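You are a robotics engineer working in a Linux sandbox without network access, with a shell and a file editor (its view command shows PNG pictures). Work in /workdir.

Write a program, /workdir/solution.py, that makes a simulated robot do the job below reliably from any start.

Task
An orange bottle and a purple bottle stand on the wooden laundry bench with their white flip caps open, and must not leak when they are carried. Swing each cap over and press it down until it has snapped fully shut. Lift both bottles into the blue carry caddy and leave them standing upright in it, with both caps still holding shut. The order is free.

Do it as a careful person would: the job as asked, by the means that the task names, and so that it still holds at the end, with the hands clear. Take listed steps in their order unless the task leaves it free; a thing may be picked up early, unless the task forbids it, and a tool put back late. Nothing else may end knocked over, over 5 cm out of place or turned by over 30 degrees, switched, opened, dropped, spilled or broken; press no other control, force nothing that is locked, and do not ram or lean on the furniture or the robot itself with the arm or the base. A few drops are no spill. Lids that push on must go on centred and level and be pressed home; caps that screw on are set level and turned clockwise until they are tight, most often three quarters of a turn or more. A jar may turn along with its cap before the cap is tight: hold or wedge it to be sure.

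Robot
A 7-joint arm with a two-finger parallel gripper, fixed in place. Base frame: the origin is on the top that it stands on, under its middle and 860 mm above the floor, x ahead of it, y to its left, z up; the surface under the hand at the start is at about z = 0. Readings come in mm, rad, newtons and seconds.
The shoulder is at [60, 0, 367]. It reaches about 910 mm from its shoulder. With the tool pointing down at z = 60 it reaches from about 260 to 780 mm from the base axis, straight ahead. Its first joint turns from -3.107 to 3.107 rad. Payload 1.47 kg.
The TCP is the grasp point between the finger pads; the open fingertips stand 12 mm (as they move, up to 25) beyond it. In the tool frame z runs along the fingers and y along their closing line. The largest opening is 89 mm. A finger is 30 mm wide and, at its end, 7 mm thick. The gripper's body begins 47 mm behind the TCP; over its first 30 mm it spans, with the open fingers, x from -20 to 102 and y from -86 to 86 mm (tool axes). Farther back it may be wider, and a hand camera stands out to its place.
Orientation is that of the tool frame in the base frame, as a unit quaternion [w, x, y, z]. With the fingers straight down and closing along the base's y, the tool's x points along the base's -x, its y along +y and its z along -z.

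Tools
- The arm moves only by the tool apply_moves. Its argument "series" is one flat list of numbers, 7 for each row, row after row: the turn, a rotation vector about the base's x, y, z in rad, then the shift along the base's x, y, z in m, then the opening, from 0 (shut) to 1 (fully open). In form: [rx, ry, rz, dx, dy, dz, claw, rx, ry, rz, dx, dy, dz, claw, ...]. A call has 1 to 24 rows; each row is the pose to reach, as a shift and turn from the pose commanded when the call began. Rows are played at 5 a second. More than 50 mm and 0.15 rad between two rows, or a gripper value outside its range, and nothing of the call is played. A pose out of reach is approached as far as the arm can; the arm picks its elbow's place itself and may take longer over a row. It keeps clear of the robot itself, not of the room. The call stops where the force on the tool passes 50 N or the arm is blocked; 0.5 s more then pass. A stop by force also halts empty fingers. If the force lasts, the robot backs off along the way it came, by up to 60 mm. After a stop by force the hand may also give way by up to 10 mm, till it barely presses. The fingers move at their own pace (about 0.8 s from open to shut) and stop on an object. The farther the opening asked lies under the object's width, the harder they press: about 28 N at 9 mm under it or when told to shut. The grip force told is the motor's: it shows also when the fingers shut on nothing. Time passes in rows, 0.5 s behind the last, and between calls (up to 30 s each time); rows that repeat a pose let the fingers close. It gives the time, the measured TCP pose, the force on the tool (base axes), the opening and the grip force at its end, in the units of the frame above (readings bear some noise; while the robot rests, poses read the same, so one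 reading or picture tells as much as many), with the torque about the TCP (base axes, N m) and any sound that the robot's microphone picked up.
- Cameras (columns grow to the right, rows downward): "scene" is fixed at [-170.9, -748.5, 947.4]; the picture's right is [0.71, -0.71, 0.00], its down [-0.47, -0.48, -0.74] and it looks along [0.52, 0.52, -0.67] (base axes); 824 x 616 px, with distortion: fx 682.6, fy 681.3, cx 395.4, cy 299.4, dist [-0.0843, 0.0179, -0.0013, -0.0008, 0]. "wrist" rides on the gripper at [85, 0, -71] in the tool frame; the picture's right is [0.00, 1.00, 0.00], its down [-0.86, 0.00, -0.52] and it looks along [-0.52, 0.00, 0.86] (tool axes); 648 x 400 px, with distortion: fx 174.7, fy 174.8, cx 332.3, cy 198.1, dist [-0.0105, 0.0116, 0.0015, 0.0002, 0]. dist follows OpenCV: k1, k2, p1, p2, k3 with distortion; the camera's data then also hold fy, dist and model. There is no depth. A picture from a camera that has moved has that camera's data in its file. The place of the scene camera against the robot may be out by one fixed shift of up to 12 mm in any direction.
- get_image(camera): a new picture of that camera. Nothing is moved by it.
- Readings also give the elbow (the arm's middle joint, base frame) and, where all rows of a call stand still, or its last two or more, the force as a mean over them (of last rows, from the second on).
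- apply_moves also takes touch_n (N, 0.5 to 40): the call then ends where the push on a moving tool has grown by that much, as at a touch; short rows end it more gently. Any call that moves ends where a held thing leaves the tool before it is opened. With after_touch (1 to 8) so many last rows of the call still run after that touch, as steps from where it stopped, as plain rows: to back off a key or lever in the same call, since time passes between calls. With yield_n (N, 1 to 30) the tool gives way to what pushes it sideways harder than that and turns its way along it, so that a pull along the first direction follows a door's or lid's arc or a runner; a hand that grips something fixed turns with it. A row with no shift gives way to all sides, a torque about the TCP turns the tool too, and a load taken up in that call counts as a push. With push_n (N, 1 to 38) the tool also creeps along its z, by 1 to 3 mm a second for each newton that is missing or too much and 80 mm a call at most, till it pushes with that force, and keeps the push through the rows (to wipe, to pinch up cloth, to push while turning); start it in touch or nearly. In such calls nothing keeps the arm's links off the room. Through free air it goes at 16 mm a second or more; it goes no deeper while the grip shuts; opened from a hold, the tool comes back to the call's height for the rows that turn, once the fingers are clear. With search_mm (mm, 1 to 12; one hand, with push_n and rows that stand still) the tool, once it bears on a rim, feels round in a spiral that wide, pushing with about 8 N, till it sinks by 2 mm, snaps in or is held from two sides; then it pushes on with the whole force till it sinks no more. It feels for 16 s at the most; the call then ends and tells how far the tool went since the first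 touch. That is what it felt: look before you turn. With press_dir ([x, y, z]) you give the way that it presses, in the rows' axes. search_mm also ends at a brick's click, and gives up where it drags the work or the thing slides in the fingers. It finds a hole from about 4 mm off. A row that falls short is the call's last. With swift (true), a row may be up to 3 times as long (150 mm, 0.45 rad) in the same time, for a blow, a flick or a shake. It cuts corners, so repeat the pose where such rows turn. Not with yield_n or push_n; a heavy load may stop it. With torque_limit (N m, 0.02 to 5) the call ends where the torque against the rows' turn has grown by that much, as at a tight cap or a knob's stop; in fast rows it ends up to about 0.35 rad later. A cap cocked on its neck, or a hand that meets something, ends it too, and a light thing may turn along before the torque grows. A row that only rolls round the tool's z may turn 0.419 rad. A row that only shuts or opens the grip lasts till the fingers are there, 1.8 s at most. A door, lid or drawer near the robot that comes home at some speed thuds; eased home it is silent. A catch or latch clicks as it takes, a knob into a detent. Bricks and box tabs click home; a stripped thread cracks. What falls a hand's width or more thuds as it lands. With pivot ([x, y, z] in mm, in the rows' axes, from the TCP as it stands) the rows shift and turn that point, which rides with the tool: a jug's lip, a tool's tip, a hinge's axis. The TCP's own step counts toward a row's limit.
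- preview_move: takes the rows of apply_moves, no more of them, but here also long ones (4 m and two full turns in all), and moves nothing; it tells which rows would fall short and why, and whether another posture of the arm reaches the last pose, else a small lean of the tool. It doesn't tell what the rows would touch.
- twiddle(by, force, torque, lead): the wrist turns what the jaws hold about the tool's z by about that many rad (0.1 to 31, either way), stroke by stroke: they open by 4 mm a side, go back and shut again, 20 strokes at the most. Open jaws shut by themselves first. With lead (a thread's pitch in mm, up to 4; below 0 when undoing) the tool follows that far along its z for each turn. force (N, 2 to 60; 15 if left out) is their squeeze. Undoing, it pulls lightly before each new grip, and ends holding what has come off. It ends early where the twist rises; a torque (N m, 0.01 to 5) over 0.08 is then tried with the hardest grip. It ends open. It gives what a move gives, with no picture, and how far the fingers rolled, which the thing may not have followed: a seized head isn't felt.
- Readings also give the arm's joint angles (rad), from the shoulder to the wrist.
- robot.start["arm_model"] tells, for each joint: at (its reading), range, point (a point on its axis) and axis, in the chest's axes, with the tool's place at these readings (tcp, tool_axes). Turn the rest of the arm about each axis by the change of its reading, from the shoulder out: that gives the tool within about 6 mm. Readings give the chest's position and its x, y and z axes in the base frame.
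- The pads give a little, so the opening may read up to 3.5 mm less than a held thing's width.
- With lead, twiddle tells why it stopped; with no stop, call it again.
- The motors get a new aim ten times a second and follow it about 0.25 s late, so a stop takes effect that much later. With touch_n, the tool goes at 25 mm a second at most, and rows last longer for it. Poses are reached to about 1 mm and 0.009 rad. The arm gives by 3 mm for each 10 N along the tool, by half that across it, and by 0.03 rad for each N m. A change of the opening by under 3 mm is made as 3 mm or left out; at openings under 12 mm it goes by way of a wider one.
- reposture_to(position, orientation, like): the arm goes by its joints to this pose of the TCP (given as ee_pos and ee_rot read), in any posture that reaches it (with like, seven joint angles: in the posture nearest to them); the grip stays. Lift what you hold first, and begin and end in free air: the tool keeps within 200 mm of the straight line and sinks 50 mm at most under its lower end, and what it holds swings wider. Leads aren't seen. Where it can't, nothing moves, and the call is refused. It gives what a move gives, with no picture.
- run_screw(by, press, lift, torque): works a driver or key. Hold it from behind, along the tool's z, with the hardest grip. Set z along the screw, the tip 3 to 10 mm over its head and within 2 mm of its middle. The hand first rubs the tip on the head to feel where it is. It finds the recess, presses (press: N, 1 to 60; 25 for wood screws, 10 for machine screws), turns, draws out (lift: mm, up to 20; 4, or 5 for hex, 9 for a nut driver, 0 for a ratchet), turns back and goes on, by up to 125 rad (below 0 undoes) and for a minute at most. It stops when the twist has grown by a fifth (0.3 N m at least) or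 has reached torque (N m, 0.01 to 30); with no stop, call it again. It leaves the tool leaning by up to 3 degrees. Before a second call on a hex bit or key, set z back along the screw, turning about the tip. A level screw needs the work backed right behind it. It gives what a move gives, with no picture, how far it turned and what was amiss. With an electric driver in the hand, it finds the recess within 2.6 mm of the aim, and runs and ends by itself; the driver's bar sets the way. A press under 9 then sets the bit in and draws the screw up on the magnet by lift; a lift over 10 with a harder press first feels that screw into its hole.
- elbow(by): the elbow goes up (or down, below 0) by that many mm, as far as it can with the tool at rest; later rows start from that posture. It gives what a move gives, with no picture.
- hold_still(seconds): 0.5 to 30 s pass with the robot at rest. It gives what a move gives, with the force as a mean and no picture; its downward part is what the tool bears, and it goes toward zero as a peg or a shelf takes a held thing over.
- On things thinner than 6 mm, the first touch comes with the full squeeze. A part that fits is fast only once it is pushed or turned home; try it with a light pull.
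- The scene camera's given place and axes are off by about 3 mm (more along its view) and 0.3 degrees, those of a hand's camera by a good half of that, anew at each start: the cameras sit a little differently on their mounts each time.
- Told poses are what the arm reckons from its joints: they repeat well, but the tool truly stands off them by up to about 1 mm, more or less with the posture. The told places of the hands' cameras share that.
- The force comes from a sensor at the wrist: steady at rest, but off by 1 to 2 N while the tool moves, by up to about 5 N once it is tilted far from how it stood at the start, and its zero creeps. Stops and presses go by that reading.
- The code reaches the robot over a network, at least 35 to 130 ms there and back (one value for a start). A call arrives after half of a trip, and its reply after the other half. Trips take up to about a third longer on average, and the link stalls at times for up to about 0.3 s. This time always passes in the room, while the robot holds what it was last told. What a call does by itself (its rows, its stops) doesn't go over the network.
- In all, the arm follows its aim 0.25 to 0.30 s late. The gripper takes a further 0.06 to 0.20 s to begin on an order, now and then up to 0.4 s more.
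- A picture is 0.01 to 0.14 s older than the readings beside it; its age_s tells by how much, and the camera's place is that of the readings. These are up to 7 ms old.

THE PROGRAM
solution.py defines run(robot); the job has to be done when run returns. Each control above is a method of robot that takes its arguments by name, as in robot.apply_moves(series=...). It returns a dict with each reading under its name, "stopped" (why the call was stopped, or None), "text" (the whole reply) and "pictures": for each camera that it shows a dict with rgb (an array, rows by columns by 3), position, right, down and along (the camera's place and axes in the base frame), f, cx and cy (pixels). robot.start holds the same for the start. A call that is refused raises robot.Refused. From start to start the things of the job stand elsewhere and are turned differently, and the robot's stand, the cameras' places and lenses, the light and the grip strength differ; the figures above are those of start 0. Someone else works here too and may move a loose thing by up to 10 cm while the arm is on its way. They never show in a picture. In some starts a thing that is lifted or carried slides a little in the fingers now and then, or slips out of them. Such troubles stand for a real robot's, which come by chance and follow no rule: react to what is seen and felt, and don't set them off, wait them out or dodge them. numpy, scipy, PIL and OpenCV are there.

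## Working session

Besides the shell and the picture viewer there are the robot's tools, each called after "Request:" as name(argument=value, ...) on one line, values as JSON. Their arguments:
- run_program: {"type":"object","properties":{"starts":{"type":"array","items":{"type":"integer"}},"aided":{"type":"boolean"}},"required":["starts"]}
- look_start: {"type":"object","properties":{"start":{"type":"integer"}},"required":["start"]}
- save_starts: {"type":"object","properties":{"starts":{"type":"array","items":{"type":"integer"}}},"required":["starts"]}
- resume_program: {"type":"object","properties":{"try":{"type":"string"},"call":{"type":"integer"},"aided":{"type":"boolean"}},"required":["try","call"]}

Start 0 reads:
t: 0.0
ee_pos: [312.1, -73.1, 518.8]
ee_rot: [0.0, -0.001, 1.0, 0.0]
contact_force: [0.0, 0.0, 0.0]
wrist_torque: [0.0, 0.0, 0.0]
opening: 88.8
grip_force: 0.0
joint angles: [-1.347, -0.867, 0.515, 2.026, 0.407, 1.888, 2.278]
elbow: [42.0, 194.7, 591.1]
chest position: [-0.0, 0.1, 367.0]
chest axes: [[1.0, 0.0004, 0.0], [-0.0004, 1.0, 0.0], [0.0, 0.0, 1.0]]
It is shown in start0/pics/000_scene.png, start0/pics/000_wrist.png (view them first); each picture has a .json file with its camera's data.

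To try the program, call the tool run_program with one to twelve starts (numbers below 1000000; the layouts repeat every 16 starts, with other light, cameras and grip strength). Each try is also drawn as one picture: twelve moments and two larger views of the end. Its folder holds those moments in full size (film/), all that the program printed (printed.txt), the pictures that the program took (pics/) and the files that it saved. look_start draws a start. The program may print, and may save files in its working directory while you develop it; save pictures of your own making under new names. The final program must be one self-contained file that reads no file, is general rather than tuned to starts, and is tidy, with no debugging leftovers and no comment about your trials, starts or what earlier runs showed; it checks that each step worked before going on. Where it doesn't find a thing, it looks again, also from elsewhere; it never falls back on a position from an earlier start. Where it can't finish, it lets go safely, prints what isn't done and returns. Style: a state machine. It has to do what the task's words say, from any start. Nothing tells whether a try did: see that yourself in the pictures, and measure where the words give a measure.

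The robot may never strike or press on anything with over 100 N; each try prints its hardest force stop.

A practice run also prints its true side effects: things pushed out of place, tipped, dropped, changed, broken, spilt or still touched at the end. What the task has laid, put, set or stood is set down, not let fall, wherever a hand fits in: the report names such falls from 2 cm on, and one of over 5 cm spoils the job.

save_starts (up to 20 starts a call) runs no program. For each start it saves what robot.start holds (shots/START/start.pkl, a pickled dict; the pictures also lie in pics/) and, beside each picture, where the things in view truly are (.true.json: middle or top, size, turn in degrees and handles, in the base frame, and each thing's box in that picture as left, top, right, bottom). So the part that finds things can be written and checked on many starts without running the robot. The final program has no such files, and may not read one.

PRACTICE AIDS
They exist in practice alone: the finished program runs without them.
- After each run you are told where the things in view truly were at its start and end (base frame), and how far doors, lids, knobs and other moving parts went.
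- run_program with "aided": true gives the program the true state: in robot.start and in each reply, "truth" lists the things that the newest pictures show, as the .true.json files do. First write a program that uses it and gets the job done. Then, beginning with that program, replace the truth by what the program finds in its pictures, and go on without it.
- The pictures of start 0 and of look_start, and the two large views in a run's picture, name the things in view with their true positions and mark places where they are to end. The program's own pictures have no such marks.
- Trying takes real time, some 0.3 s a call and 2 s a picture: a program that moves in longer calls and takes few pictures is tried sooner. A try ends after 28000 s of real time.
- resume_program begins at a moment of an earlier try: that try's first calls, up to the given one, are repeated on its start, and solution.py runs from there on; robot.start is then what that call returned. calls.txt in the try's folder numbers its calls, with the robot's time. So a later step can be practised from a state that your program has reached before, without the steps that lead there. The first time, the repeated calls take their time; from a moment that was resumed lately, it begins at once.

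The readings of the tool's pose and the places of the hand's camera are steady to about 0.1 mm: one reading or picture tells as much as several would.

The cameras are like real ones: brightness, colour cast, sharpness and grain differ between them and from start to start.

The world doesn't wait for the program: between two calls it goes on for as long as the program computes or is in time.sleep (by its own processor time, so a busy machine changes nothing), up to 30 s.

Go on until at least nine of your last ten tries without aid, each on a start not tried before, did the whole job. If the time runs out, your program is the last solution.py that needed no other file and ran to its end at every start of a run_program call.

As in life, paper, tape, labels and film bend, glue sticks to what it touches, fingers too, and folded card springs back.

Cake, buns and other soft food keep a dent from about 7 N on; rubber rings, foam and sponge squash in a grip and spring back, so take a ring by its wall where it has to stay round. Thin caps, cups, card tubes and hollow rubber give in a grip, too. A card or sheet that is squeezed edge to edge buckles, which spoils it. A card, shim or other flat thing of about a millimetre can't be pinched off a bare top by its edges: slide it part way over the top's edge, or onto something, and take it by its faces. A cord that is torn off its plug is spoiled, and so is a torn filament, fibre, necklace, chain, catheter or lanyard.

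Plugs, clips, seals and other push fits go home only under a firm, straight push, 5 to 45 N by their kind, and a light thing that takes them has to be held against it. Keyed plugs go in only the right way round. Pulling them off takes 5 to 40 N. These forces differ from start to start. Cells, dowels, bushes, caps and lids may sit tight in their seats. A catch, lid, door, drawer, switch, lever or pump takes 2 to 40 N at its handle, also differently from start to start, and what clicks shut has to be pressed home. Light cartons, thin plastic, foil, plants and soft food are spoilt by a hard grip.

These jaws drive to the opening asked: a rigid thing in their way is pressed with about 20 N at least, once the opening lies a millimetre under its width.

```bash
cd /workdir; ls -laR . | head -50; cat start0/pics/*.json; nproc; python3 -c "import cv2, scipy, numpy; print(cv2.__version__, scipy.__version__, numpy.__version__)"
```

```text
.:
total 16
drwxr-xr-x  4 agent agent 4096 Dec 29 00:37 .
drwxr-xr-x 22 root  root  4096 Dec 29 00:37 ..
drwxr-xr-x  2 agent agent 4096 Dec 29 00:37 pics
drwxr-xr-x  3 agent agent 4096 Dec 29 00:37 start0

./pics:
total 8
drwxr-xr-x 2 agent agent 4096 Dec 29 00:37 .
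drwxr-xr-x 4 agent agent 4096 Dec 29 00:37 ..

./start0:
total 12
drwxr-xr-x 3 agent agent 4096 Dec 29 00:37 .
drwxr-xr-x 4 agent agent 4096 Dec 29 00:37 ..
drwxr-xr-x 2 agent agent 4096 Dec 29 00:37 pics

./start0/pics:
total 1096
drwxr-xr-x 2 agent agent   4096 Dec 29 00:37 .
drwxr-xr-x 3 agent agent   4096 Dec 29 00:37 ..
-rw-r--r-- 1 agent agent    275 Jan  1  1970 000_scene.json
-rw-r--r-- 1 agent agent 729275 Jan  1  1970 000_scene.png
-rw-r--r-- 1 agent agent    270 Jan  1  1970 000_wrist.json
-rw-r--r-- 1 agent agent 372006 Jan  1  1970 000_wrist.png
{"position": [-170.9, -748.5, 947.4], "right": [0.7075, -0.7067, 0.0], "down": [-0.4745, -0.4751, -0.741], "along": [0.5237, 0.5243, -0.6715], "f": 682.6, "cx": 395.4, "cy": 299.4, "fy": 681.3, "dist": [-0.0843, 0.0179, -0.0013, -0.0008, 0], "model": "radial", "age_s": 0.03}{"position": [227.0, -72.7, 590.4], "right": [-0.0002, 1.0, 0.0001], "down": [0.8556, 0.0001, 0.5176], "along": [0.5176, 0.0002, -0.8556], "f": 174.7, "cx": 332.3, "cy": 198.1, "fy": 174.8, "dist": [-0.0105, 0.0116, 0.0015, 0.0002, 0], "model": "radial", "age_s": 0.043}2
4.12.0 1.16.1 2.3.5
```

View /workdir/start0/pics/000_scene.png

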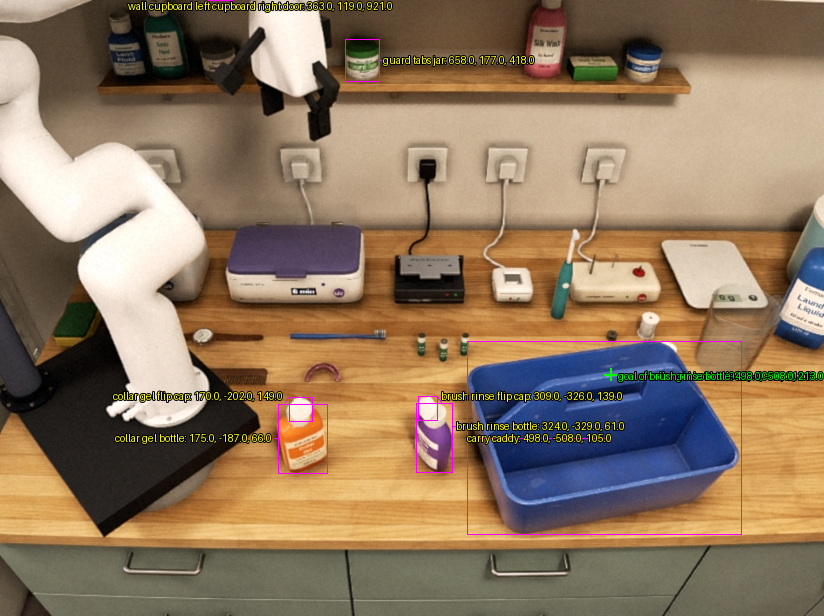

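View /workdir/start0/pics/000_wrist.png

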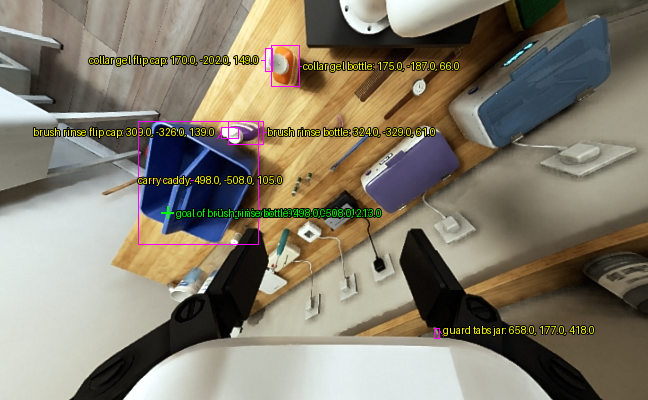

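Request:
save_starts(starts=[0,1,2,3,4,5,6,7,8,9,10,11,12,13,14,15])

```text
shots/0: start.pkl, pics/000_scene.true.json, pics/000_wrist.true.json
shots/1: start.pkl, pics/000_scene.true.json, pics/000_wrist.true.json
shots/2: start.pkl, pics/000_scene.true.json, pics/000_wrist.true.json
shots/3: start.pkl, pics/000_scene.true.json, pics/000_wrist.true.json
shots/4: start.pkl, pics/000_scene.true.json, pics/000_wrist.true.json
shots/5: start.pkl, pics/000_scene.true.json, pics/000_wrist.true.json
shots/6: start.pkl, pics/000_scene.true.json, pics/000_wrist.true.json
shots/7: start.pkl, pics/000_scene.true.json, pics/000_wrist.true.json
shots/8: start.pkl, pics/000_scene.true.json, pics/000_wrist.true.json
shots/9: start.pkl, pics/000_scene.true.json, pics/000_wrist.true.json
shots/10: start.pkl, pics/000_scene.true.json, pics/000_wrist.true.json
shots/11: start.pkl, pics/000_scene.true.json, pics/000_wrist.true.json
shots/12: start.pkl, pics/000_scene.true.json, pics/000_wrist.true.json
shots/13: start.pkl, pics/000_scene.true.json, pics/000_wrist.true.json
shots/14: start.pkl, pics/000_scene.true.json, pics/000_wrist.true.json
shots/15: start.pkl, pics/000_scene.true.json, pics/000_wrist.true.json
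```

```bash
cd /workdir; ls -R shots/0; cat shots/0/pics/000_scene.true.json; echo; cat shots/0/pics/000_wrist.true.json; echo; python3 -c "
import pickle
s=pickle.load(open('shots/0/start.pkl','rb'))
for k,v in s.items():
    if k=='pictures':
        for c,p in v.items():
            print(c,{a:(b if a!='rgb' else b.shape) for a,b in p.items()})
    else: print(k,v)
"
```

```text
shots/0:
pics
start.pkl

shots/0/pics:
000_scene.json
000_scene.png
000_scene.true.json
000_wrist.json
000_wrist.png
000_wrist.true.json
{"time_s": 0.0, "things": [{"name": "collar gel flip cap", "centre": [170.0, -202.0, 149.0], "handles": [[172.0, -196.0, 168.0]], "moves": "turns", "axis": [0.96, -0.29, 0.0], "pivot": [170.0, -204.0, 132.0], "now": 70.0, "shut_open": [0.0, 150.0], "box": [289, 397, 312, 421]}, {"name": "brush rinse flip cap", "centre": [309.0, -326.0, 139.0], "handles": [[315.0, -327.0, 158.0]], "moves": "turns", "axis": [-0.2, -0.98, 0.0], "pivot": [307.0, -326.0, 122.0], "now": 70.0, "shut_open": [0.0, 150.0], "box": [418, 396, 437, 420]}, {"name": "collar gel bottle", "centre": [175.0, -187.0, 66.0], "size": [68.0, 40.0, 132.0], "yaw": 163.0, "tilt": 0, "foot_top_z": [0.0, 132.0], "box": [278, 404, 327, 473]}, {"name": "carry caddy", "centre": [498.0, -508.0, 105.0], "size": [360.0, 260.0, 210.0], "yaw": -35.0, "tilt": 0, "foot_top_z": [0.0, 210.0], "handles": [[498.0, -508.0, 198.0]], "box": [467, 341, 741, 534]}, {"name": "brush rinse bottle", "centre": [324.0, -329.0, 61.0], "size": [68.0, 40.0, 122.0], "yaw": 78.0, "tilt": 0, "foot_top_z": [0.0, 122.0], "box": [416, 403, 452, 472]}, {"name": "guard tabs jar", "centre": [658.0, 177.0, 418.0], "size": [63.0, 63.0, 55.0], "yaw": -35.0, "tilt": 0, "foot_top_z": [390.0, 445.0], "box": [345, 39, 379, 81]}, {"name": "wall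 cupboard left cupboard right door", "centre": [363.0, 119.0, 921.0], "handles": [[258.0, 166.0, 730.0]], "moves": "turns", "axis": [0.0, 0.0, 1.0], "pivot": [462.0, 8.0, 620.0], "now": 0.0, "shut_open": [0.0, 92.0], "box": [128, -33, 337, -2]}]}
{"time_s": 0.0, "things": [{"name": "collar gel flip cap", "centre": [170.0, -202.0, 149.0], "handles": [[172.0, -196.0, 168.0]], "moves": "turns", "axis": [0.96, -0.29, 0.0], "pivot": [170.0, -204.0, 132.0], "now": 70.0, "shut_open": [0.0, 150.0], "box": [265, 48, 272, 71]}, {"name": "brush rinse flip cap", "centre": [309.0, -326.0, 139.0], "handles": [[315.0, -327.0, 158.0]], "moves": "turns", "axis": [-0.2, -0.98, 0.0], "pivot": [307.0, -326.0, 122.0], "now": 70.0, "shut_open": [0.0, 150.0], "box": [221, 127, 238, 138]}, {"name": "collar gel bottle", "centre": [175.0, -187.0, 66.0], "size": [68.0, 40.0, 132.0], "yaw": 163.0, "tilt": 0, "foot_top_z": [0.0, 132.0], "box": [271, 45, 299, 86]}, {"name": "carry caddy", "centre": [498.0, -508.0, 105.0], "size": [360.0, 260.0, 210.0], "yaw": -35.0, "tilt": 0, "foot_top_z": [0.0, 210.0], "handles": [[498.0, -508.0, 198.0]], "box": [138, 121, 258, 244]}, {"name": "brush rinse bottle", "centre": [324.0, -329.0, 61.0], "size": [68.0, 40.0, 122.0], "yaw": 78.0, "tilt": 0, "foot_top_z": [0.0, 122.0], "box": [228, 121, 263, 144]}, {"name": "guard tabs jar", "centre": [658.0, 177.0, 418.0], "size": [63.0, 63.0, 55.0], "yaw": -35.0, "tilt": 0, "foot_top_z": [390.0, 445.0], "box": [434, 328, 439, 338]}, {"name": "wall cupboard left cupboard right door", "centre": [363.0, 119.0, 921.0], "handles": [[258.0, 166.0, 730.0]], "moves": "turns", "axis": [0.0, 0.0, 1.0], "pivot": [462.0, 8.0, 620.0], "now": 0.0, "shut_open": [0.0, 92.0]}]}
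stopped None
text t: 0.0
ee_pos: [312.1, -73.1, 518.8]
ee_rot: [0.0, -0.001, 1.0, 0.0]
contact_force: [0.0, 0.0, 0.0]
wrist_torque: [0.0, 0.0, 0.0]
opening: 88.8
grip_force: 0.0
joint angles: [-1.347, -0.867, 0.515, 2.026, 0.407, 1.888, 2.278]
elbow: [42.0, 194.7, 591.1]
chest position: [-0.0, 0.1, 367.0]
chest axes: [[1.0, 0.0004, 0.0], [-0.0004, 1.0, 0.0], [0.0, 0.0, 1.0]]
t 0.0
ee_pos [312.1, -73.1, 518.8]
ee_rot [0.0, -0.001, 1.0, 0.0]
contact_force [0.0, 0.0, 0.0]
wrist_torque [0.0, 0.0, 0.0]
opening 88.8
grip_force 0.0
joint angles [-1.347, -0.867, 0.515, 2.026, 0.407, 1.888, 2.278]
elbow [42.0, 194.7, 591.1]
chest position [-0.0, 0.1, 367.0]
chest axes [[1.0, 0.0004, 0.0], [-0.0004, 1.0, 0.0], [0.0, 0.0, 1.0]]
scene {'position': array([-170.9, -748.5,  947.4]), 'right': array([ 0.7075, -0.7067,  0.    ]), 'down': array([-0.4745, -0.4751, -0.741 ]), 'along': array([ 0.5237,  0.5243, -0.6715]), 'f': 682.6, 'cx': 395.4, 'cy': 299.4, 'fy': 681.3, 'dist': array([-0.0843,  0.0179, -0.0013, -0.0008,  0.    ]), 'model': 'radial', 'age_s': 0.03, 'rgb': (616, 824, 3)}
wrist {'position': array([227. , -72.7, 590.4]), 'right': array([-2.e-04,  1.e+00,  1.e-04]), 'down': array([8.556e-01, 1.000e-04, 5.176e-01]), 'along': array([ 5.176e-01,  2.000e-04, -8.556e-01]), 'f': 174.7, 'cx': 332.3, 'cy': 198.1, 'fy': 174.8, 'dist': array([-0.0105,  0.0116,  0.0015,  0.0002,  0.    ]), 'model': 'radial', 'age_s': 0.043, 'rgb': (400, 648, 3)}
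arm_model {'at': [-1.34687, -0.86813, 0.51522, 2.02668, 0.40666, 1.8881, 2.27783], 'range': [[-3.05433, 3.05433], [-2.02458, 2.05949], [-3.05433, 3.05433], [-0.05236, 3.15905], [-3.05433, 3.05433], [-1.65806, 3.10669], [-3.05433, 3.05433]], 'point': [[60.0, 0.0, 0.0], [60.0, 0.0, 0.0], [10.3, 218.0, 189.4], [42.1, 195.0, 224.3], [262.7, -15.4, 398.6], [262.7, -15.4, 398.6], [312.1, -73.1, 301.6]], 'axis': [[0.0, 0.0, 1.0], [0.975, 0.2221, 0.0], [-0.1695, 0.744, 0.6463], [0.7777, 0.5038, -0.376], [0.6181, -0.7217, 0.3116], [0.7595, 0.6505, -0.0002], [-0.0004, 0.0002, -1.0]], 'slides': [False, False, False, False, False, False, False], 'tcp': [312.0, -73.1, 151.8], 'tool_axes': [[-1.0, -0.0012, 0.0004], [-0.0012, 1.0, 0.0002], [-0.0004, 0.0002, -1.0]]}
```

```bash
cd /workdir; cat > summ.py <<'E'
import json,pickle,sys,numpy as np
for s in map(int,sys.argv[1:]):
    st=pickle.load(open(f'shots/{s}/start.pkl','rb'))
    T={}
    for c in ('scene','wrist'):
        for t in json.load(open(f'shots/{s}/pics/000_{c}.true.json'))['things']: T[t['name']]=t
    print('==',s,st['ee_pos'],st['ee_rot'],st['pictures']['scene']['position'],st['pictures']['scene']['along'],st['pictures']['scene']['f'],st['pictures']['wrist']['f'], st['joint angles'])
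    for n,t in T.items():
        if 'cap' in n: print('   ',n,t['centre'],'piv',t['pivot'],'ax',t['axis'],'h',t['handles'],t['now'],t['shut_open'])
        elif 'bottle' in n or 'caddy' in n: print('   ',n,t['centre'],t['size'],t['yaw'],t['foot_top_z'])
        else: print('       other',n,t['centre'])
E
python3 summ.py $(seq 0 15)
python3 -c "
import cv2,numpy as np
for k in range(4):
    ims=[cv2.imread(f'shots/{s}/pics/000_scene.png') for s in range(4*k,4*k+4)]
    ims=[cv2.resize(i,(824,616)) for i in ims]
    cv2.imwrite(f'/tmp/m{k}.png',np.vstack([np.hstack(ims[:2]),np.hstack(ims[2:])]))
"
```

```text
== 0 [312.1, -73.1, 518.8] [0.0, -0.001, 1.0, 0.0] [-170.9 -748.5  947.4] [ 0.5237  0.5243 -0.6715] 682.6 174.7 [-1.347, -0.867, 0.515, 2.026, 0.407, 1.888, 2.278]
    collar gel flip cap [170.0, -202.0, 149.0] piv [170.0, -204.0, 132.0] ax [0.96, -0.29, 0.0] h [[172.0, -196.0, 168.0]] 70.0 [0.0, 150.0]
    brush rinse flip cap [309.0, -326.0, 139.0] piv [307.0, -326.0, 122.0] ax [-0.2, -0.98, 0.0] h [[315.0, -327.0, 158.0]] 70.0 [0.0, 150.0]
    collar gel bottle [175.0, -187.0, 66.0] [68.0, 40.0, 132.0] 163.0 [0.0, 132.0]
    carry caddy [498.0, -508.0, 105.0] [360.0, 260.0, 210.0] -35.0 [0.0, 210.0]
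    brush rinse bottle [324.0, -329.0, 61.0] [68.0, 40.0, 122.0] 78.0 [0.0, 122.0]
       other guard tabs jar [658.0, 177.0, 418.0]
       other wall cupboard left cupboard right door [363.0, 119.0, 921.0]
== 1 [442.4, -31.5, 451.7] [0.0, 0.0, 1.0, 0.0] [ 441.1 -719.1  768.4] [-0.057   0.8162 -0.575 ] 635.1 174.7 [1.328, -0.757, -0.939, 1.963, -0.59, 1.669, -2.66]
    collar gel flip cap [369.0, 147.0, 149.0] piv [369.0, 145.0, 132.0] ax [0.97, 0.24, 0.0] h [[367.0, 153.0, 168.0]] 70.0 [0.0, 150.0]
    brush rinse flip cap [294.0, -92.0, 139.0] piv [295.0, -91.0, 122.0] ax [-0.45, 0.89, 0.0] h [[288.0, -95.0, 158.0]] 70.0 [0.0, 150.0]
    collar gel bottle [365.0, 162.0, 66.0] [68.0, 40.0, 132.0] -166.0 [0.0, 132.0]
    carry caddy [704.0, 18.0, 105.0] [360.0, 260.0, 210.0] 179.0 [0.0, 210.0]
    brush rinse bottle [280.0, -99.0, 61.0] [68.0, 40.0, 122.0] -63.0 [0.0, 122.0]
== 2 [358.5, 77.8, 537.8] [0.0, -0.001, 1.0, 0.001] [1099.6 -363.6  801.4] [-0.603   0.5563 -0.5718] 737.8 174.7 [1.257, -0.665, -0.574, 1.871, -0.354, 1.834, -2.454]
    collar gel flip cap [455.0, 172.0, 149.0] piv [456.0, 173.0, 132.0] ax [-0.28, 0.96, 0.0] h [[449.0, 171.0, 168.0]] 70.0 [0.0, 150.0]
    brush rinse flip cap [455.0, -13.0, 139.0] piv [454.0, -14.0, 122.0] ax [0.45, -0.89, 0.0] h [[461.0, -10.0, 158.0]] 70.0 [0.0, 150.0]
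    collar gel bottle [440.0, 168.0, 66.0] [68.0, 40.0, 132.0] -74.0 [0.0, 132.0]
    carry caddy [760.0, 5.0, 105.0] [360.0, 260.0, 210.0] 0.0 [0.0, 210.0]
    brush rinse bottle [469.0, -6.0, 61.0] [68.0, 40.0, 122.0] 117.0 [0.0, 122.0]
== 3 [438.7, -281.0, 466.6] [0.0, 0.0, 1.0, 0.0] [ 695.3 -843.7  714.5] [-0.1416  0.8672 -0.4774] 729.2 174.7 [-0.667, -0.014, 0.028, 1.658, 0.0, 1.497, 2.503]
    collar gel flip cap [416.0, -58.0, 149.0] piv [414.0, -58.0, 132.0] ax [-0.31, -0.95, 0.0] h [[421.0, -60.0, 168.0]] 70.0 [0.0, 150.0]
    brush rinse flip cap [549.0, 96.0, 139.0] piv [550.0, 97.0, 122.0] ax [-0.56, 0.83, 0.0] h [[544.0, 92.0, 158.0]] 70.0 [0.0, 150.0]
    collar gel bottle [430.0, -63.0, 66.0] [68.0, 40.0, 132.0] 72.0 [0.0, 132.0]
    carry caddy [810.0, 5.0, 105.0] [360.0, 260.0, 210.0] 0.0 [0.0, 210.0]
    brush rinse bottle [536.0, 87.0, 61.0] [68.0, 40.0, 122.0] -56.0 [0.0, 122.0]
== 4 [280.8, 273.4, 532.5] [0.0, 0.0, 1.0, 0.0] [ 359.4 -730.7  775.8] [ 0.1237  0.8097 -0.5736] 788.6 174.7 [0.731, -0.365, 0.117, 1.806, 0.042, 1.698, -2.295]
    collar gel flip cap [307.0, 84.0, 149.0] piv [307.0, 86.0, 132.0] ax [-1.0, -0.04, 0.0] h [[308.0, 78.0, 168.0]] 70.0 [0.0, 150.0]
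    brush rinse flip cap [384.0, -32.0, 139.0] piv [383.0, -34.0, 122.0] ax [0.76, -0.65, 0.0] h [[388.0, -28.0, 158.0]] 70.0 [0.0, 150.0]
    collar gel bottle [308.0, 69.0, 66.0] [68.0, 40.0, 132.0] 2.0 [0.0, 132.0]
    carry caddy [806.0, -11.0, 105.0] [360.0, 260.0, 210.0] -95.0 [0.0, 210.0]
    brush rinse bottle [394.0, -21.0, 61.0] [68.0, 40.0, 122.0] 139.0 [0.0, 122.0]
       other silver dip jar [220.0, 590.0, 418.0]
    sonic fluid bottle [125.0, 590.0, 461.0] [68.0, 40.0, 142.0] 3.0 [390.0, 532.0]
    lens fluid flip cap [50.0, 590.0, 506.0] piv [49.0, 607.0, 502.0] ax [-1.0, -0.05, 0.0] h [[51.0, 571.0, 507.0]] -0.0 [0.0, 150.0]
       other guard tabs jar [490.0, 590.0, 418.0]
    lens fluid bottle [50.0, 590.0, 446.0] [68.0, 40.0, 112.0] 3.0 [390.0, 502.0]
== 5 [359.4, -60.7, 447.8] [0.001, 0.0, 1.0, 0.0] [1126.6 -375.8  881.6] [-0.5054  0.5497 -0.6652] 756.1 174.7 [-2.005, -1.384, 0.689, 2.103, 0.857, 2.164, 1.862]
    collar gel flip cap [259.0, 92.0, 149.0] piv [258.0, 92.0, 132.0] ax [0.44, -0.9, 0.0] h [[265.0, 95.0, 168.0]] 70.0 [0.0, 150.0]
    brush rinse flip cap [760.0, 247.0, 139.0] piv [761.0, 248.0, 122.0] ax [-0.53, 0.85, 0.0] h [[755.0, 244.0, 158.0]] 70.0 [0.0, 150.0]
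    collar gel bottle [273.0, 99.0, 66.0] [68.0, 40.0, 132.0] 116.0 [0.0, 132.0]
    carry caddy [884.0, 32.0, 105.0] [360.0, 260.0, 210.0] 0.0 [0.0, 210.0]
    brush rinse bottle [747.0, 239.0, 61.0] [68.0, 40.0, 122.0] -58.0 [0.0, 122.0]
== 6 [363.6, 29.9, 475.7] [0.0, 0.0, 1.0, 0.0] [ 639.4 -481.8  991.3] [-0.172   0.5895 -0.7892] 641.9 174.7 [1.382, -0.93, -0.693, 2.082, -0.557, 1.819, -2.372]
    collar gel flip cap [367.0, 179.0, 149.0] piv [365.0, 179.0, 132.0] ax [-0.09, -1.0, 0.0] h [[373.0, 179.0, 168.0]] 70.0 [0.0, 150.0]
    brush rinse flip cap [302.0, -4.0, 139.0] piv [303.0, -2.0, 122.0] ax [-0.92, 0.4, 0.0] h [[300.0, -9.0, 158.0]] 70.0 [0.0, 150.0]
    collar gel bottle [382.0, 178.0, 66.0] [68.0, 40.0, 132.0] 85.0 [0.0, 132.0]
    carry caddy [760.0, 5.0, 105.0] [360.0, 260.0, 210.0] 0.0 [0.0, 210.0]
    brush rinse bottle [296.0, -18.0, 61.0] [68.0, 40.0, 122.0] -23.0 [0.0, 122.0]
== 7 [365.5, -284.0, 432.1] [0.0, 0.001, 1.0, 0.0] [1251.5 -432.8 1361.1] [-0.4865  0.3194 -0.8132] 788.6 174.7 [-0.876, -0.211, 0.112, 1.963, 0.024, 1.389, 2.372]
    collar gel flip cap [229.0, 92.0, 149.0] piv [228.0, 93.0, 132.0] ax [-0.96, -0.27, 0.0] h [[230.0, 86.0, 168.0]] 70.0 [0.0, 150.0]
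    brush rinse flip cap [502.0, 9.0, 139.0] piv [504.0, 10.0, 122.0] ax [-0.5, 0.86, 0.0] h [[497.0, 6.0, 158.0]] 70.0 [0.0, 150.0]
    collar gel bottle [233.0, 77.0, 66.0] [68.0, 40.0, 132.0] 15.0 [0.0, 132.0]
    carry caddy [891.0, -40.0, 105.0] [360.0, 260.0, 210.0] 3.0 [0.0, 210.0]
    brush rinse bottle [489.0, 1.0, 61.0] [68.0, 40.0, 122.0] -60.0 [0.0, 122.0]
== 8 [438.3, -148.6, 441.7] [0.0, 0.0, 1.0, 0.0] [ 234.7 -569.4  895.4] [ 0.1929  0.6345 -0.7484] 727.5 174.7 [-0.869, -0.271, 0.424, 1.965, 0.112, 1.426, 2.667]
    collar gel flip cap [366.0, 55.0, 149.0] piv [366.0, 53.0, 132.0] ax [1.0, -0.05, 0.0] h [[366.0, 61.0, 168.0]] 70.0 [0.0, 150.0]
    brush rinse flip cap [315.0, -68.0, 139.0] piv [314.0, -67.0, 122.0] ax [-0.91, -0.41, 0.0] h [[317.0, -73.0, 158.0]] 70.0 [0.0, 150.0]
    collar gel bottle [367.0, 70.0, 66.0] [68.0, 40.0, 132.0] 177.0 [0.0, 132.0]
    carry caddy [760.0, 5.0, 105.0] [360.0, 260.0, 210.0] 0.0 [0.0, 210.0]
    brush rinse bottle [321.0, -82.0, 61.0] [68.0, 40.0, 122.0] 24.0 [0.0, 122.0]
== 9 [164.8, -368.8, 521.9] [0.002, -0.001, 1.0, -0.001] [-165.1 -880.9  856.1] [ 0.4819  0.6047 -0.6341] 665.6 174.7 [-1.415, -0.274, 0.096, 1.761, 0.028, 1.651, 1.82]
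    collar gel flip cap [127.0, -217.0, 149.0] piv [127.0, -219.0, 132.0] ax [1.0, 0.0, 0.0] h [[127.0, -212.0, 168.0]] 70.0 [0.0, 150.0]
    brush rinse flip cap [185.0, -307.0, 139.0] piv [184.0, -306.0, 122.0] ax [-0.77, -0.64, 0.0] h [[189.0, -312.0, 158.0]] 70.0 [0.0, 150.0]
    collar gel bottle [127.0, -202.0, 66.0] [68.0, 40.0, 132.0] -180.0 [0.0, 132.0]
    carry caddy [512.0, -502.0, 105.0] [360.0, 260.0, 210.0] 128.0 [0.0, 210.0]
    brush rinse bottle [195.0, -319.0, 61.0] [68.0, 40.0, 122.0] 40.0 [0.0, 122.0]
== 10 [245.2, -434.2, 450.1] [0.0, -0.001, 1.0, 0.0] [ -75.8 -825.5  992.4] [ 0.3798  0.4914 -0.7838] 604.8 174.7 [-1.201, -0.021, 0.031, 1.71, 0.0, 1.45, 1.972]
    collar gel flip cap [105.0, -198.0, 149.0] piv [103.0, -198.0, 132.0] ax [0.36, -0.93, 0.0] h [[110.0, -196.0, 168.0]] 70.0 [0.0, 150.0]
    brush rinse flip cap [265.0, -415.0, 139.0] piv [264.0, -413.0, 122.0] ax [-0.95, -0.3, 0.0] h [[267.0, -420.0, 158.0]] 70.0 [0.0, 150.0]
    collar gel bottle [119.0, -192.0, 66.0] [68.0, 40.0, 132.0] 111.0 [0.0, 132.0]
    carry caddy [577.0, -569.0, 105.0] [360.0, 260.0, 210.0] -45.0 [0.0, 210.0]
    brush rinse bottle [270.0, -429.0, 61.0] [68.0, 40.0, 122.0] 18.0 [0.0, 122.0]
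== 11 [211.5, 240.8, 507.2] [0.0, 0.0, 1.0, 0.0] [ 938.7 -941.8 1041.3] [-0.213   0.8056 -0.5528] 788.6 174.7 [0.84, -0.609, 0.105, 2.059, 0.059, 1.686, -2.208]
    collar gel flip cap [534.0, 107.0, 149.0] piv [532.0, 107.0, 132.0] ax [-0.32, -0.95, 0.0] h [[539.0, 105.0, 168.0]] 70.0 [0.0, 150.0]
    brush rinse flip cap [602.0, -44.0, 139.0] piv [601.0, -46.0, 122.0] ax [0.82, -0.58, 0.0] h [[606.0, -40.0, 158.0]] 70.0 [0.0, 150.0]
    collar gel bottle [548.0, 102.0, 66.0] [68.0, 40.0, 132.0] 72.0 [0.0, 132.0]
    carry caddy [860.0, 5.0, 105.0] [360.0, 260.0, 210.0] 0.0 [0.0, 210.0]
    brush rinse bottle [611.0, -32.0, 61.0] [68.0, 40.0, 122.0] 145.0 [0.0, 122.0]
       other silver dip jar [170.0, 590.0, 418.0]
    sonic fluid flip cap [75.0, 590.0, 536.0] piv [74.0, 607.0, 532.0] ax [-1.0, -0.06, 0.0] h [[76.0, 571.0, 537.0]] -0.0 [0.0, 150.0]
    sonic fluid bottle [75.0, 590.0, 461.0] [68.0, 40.0, 142.0] 3.0 [390.0, 532.0]
    lens fluid bottle [0.0, 590.0, 446.0] [68.0, 40.0, 112.0] 3.0 [390.0, 502.0]
       other guard tabs jar [440.0, 590.0, 418.0]
       other wall cupboard left cupboard right door [273.0, 341.0, 921.0]
== 12 [473.9, -239.2, 478.4] [0.0, 0.0, 1.0, 0.0] [1292.7  -28.1  810.6] [-0.7441  0.0033 -0.6681] 608.7 174.7 [-0.456, 0.016, -0.07, 1.59, 0.002, 1.536, 2.616]
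    collar gel flip cap [366.0, 96.0, 149.0] piv [364.0, 97.0, 132.0] ax [-0.59, -0.81, 0.0] h [[370.0, 93.0, 168.0]] 70.0 [0.0, 150.0]
    brush rinse flip cap [542.0, 48.0, 139.0] piv [540.0, 49.0, 122.0] ax [-0.65, -0.76, 0.0] h [[546.0, 44.0, 158.0]] 70.0 [0.0, 150.0]
    collar gel bottle [378.0, 87.0, 66.0] [68.0, 40.0, 132.0] 54.0 [0.0, 132.0]
    carry caddy [810.0, 5.0, 105.0] [360.0, 260.0, 210.0] 0.0 [0.0, 210.0]
    brush rinse bottle [553.0, 38.0, 61.0] [68.0, 40.0, 122.0] 49.0 [0.0, 122.0]
== 13 [425.2, -143.3, 433.0] [0.0, 0.0, 1.0, 0.0] [1358.6 -114.5 1313.4] [-0.541   0.0928 -0.8359] 709.3 174.7 [-0.719, -0.309, 0.291, 2.037, 0.089, 1.401, 2.684]
    collar gel flip cap [420.0, -59.0, 149.0] piv [420.0, -61.0, 132.0] ax [0.99, -0.13, 0.0] h [[421.0, -53.0, 168.0]] 70.0 [0.0, 150.0]
    brush rinse flip cap [326.0, 9.0, 139.0] piv [327.0, 7.0, 122.0] ax [0.8, 0.6, 0.0] h [[323.0, 13.0, 158.0]] 70.0 [0.0, 150.0]
    collar gel bottle [422.0, -44.0, 66.0] [68.0, 40.0, 132.0] 172.0 [0.0, 132.0]
    carry caddy [901.0, -47.0, 105.0] [360.0, 260.0, 210.0] -175.0 [0.0, 210.0]
    brush rinse bottle [317.0, 21.0, 61.0] [68.0, 40.0, 122.0] -143.0 [0.0, 122.0]
== 14 [361.4, -265.9, 509.7] [0.0, 0.0, 1.0, 0.0] [1129.6 -598.5  815.3] [-0.5364  0.6414 -0.5485] 667.5 174.7 [-0.698, -0.22, -0.021, 1.749, -0.005, 1.614, 2.424]
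    collar gel flip cap [564.0, 81.0, 149.0] piv [563.0, 83.0, 132.0] ax [-0.81, -0.59, 0.0] h [[567.0, 77.0, 168.0]] 70.0 [0.0, 150.0]
    brush rinse flip cap [472.0, -63.0, 139.0] piv [474.0, -62.0, 122.0] ax [-0.83, 0.56, 0.0] h [[469.0, -68.0, 158.0]] 70.0 [0.0, 150.0]
    collar gel bottle [573.0, 69.0, 66.0] [68.0, 40.0, 132.0] 36.0 [0.0, 132.0]
    carry caddy [860.0, 5.0, 105.0] [360.0, 260.0, 210.0] 0.0 [0.0, 210.0]
    brush rinse bottle [464.0, -76.0, 61.0] [68.0, 40.0, 122.0] -34.0 [0.0, 122.0]
== 15 [318.0, -40.7, 482.6] [0.0, 0.0, 1.0, 0.0] [ 155.  -721.4  818.1] [ 0.2097  0.7378 -0.6416] 671.8 174.7 [-1.335, -0.995, 0.569, 2.15, 0.492, 1.868, 2.297]
    collar gel flip cap [230.0, -117.0, 149.0] piv [229.0, -119.0, 132.0] ax [0.94, -0.33, 0.0] h [[232.0, -112.0, 168.0]] 70.0 [0.0, 150.0]
    brush rinse flip cap [504.0, -102.0, 139.0] piv [503.0, -102.0, 122.0] ax [-0.43, -0.9, 0.0] h [[510.0, -105.0, 158.0]] 70.0 [0.0, 150.0]
    collar gel bottle [235.0, -103.0, 66.0] [68.0, 40.0, 132.0] 161.0 [0.0, 132.0]
    carry caddy [807.0, 13.0, 105.0] [360.0, 260.0, 210.0] 9.0 [0.0, 210.0]
    brush rinse bottle [518.0, -109.0, 61.0] [68.0, 40.0, 122.0] 64.0 [0.0, 122.0]
```

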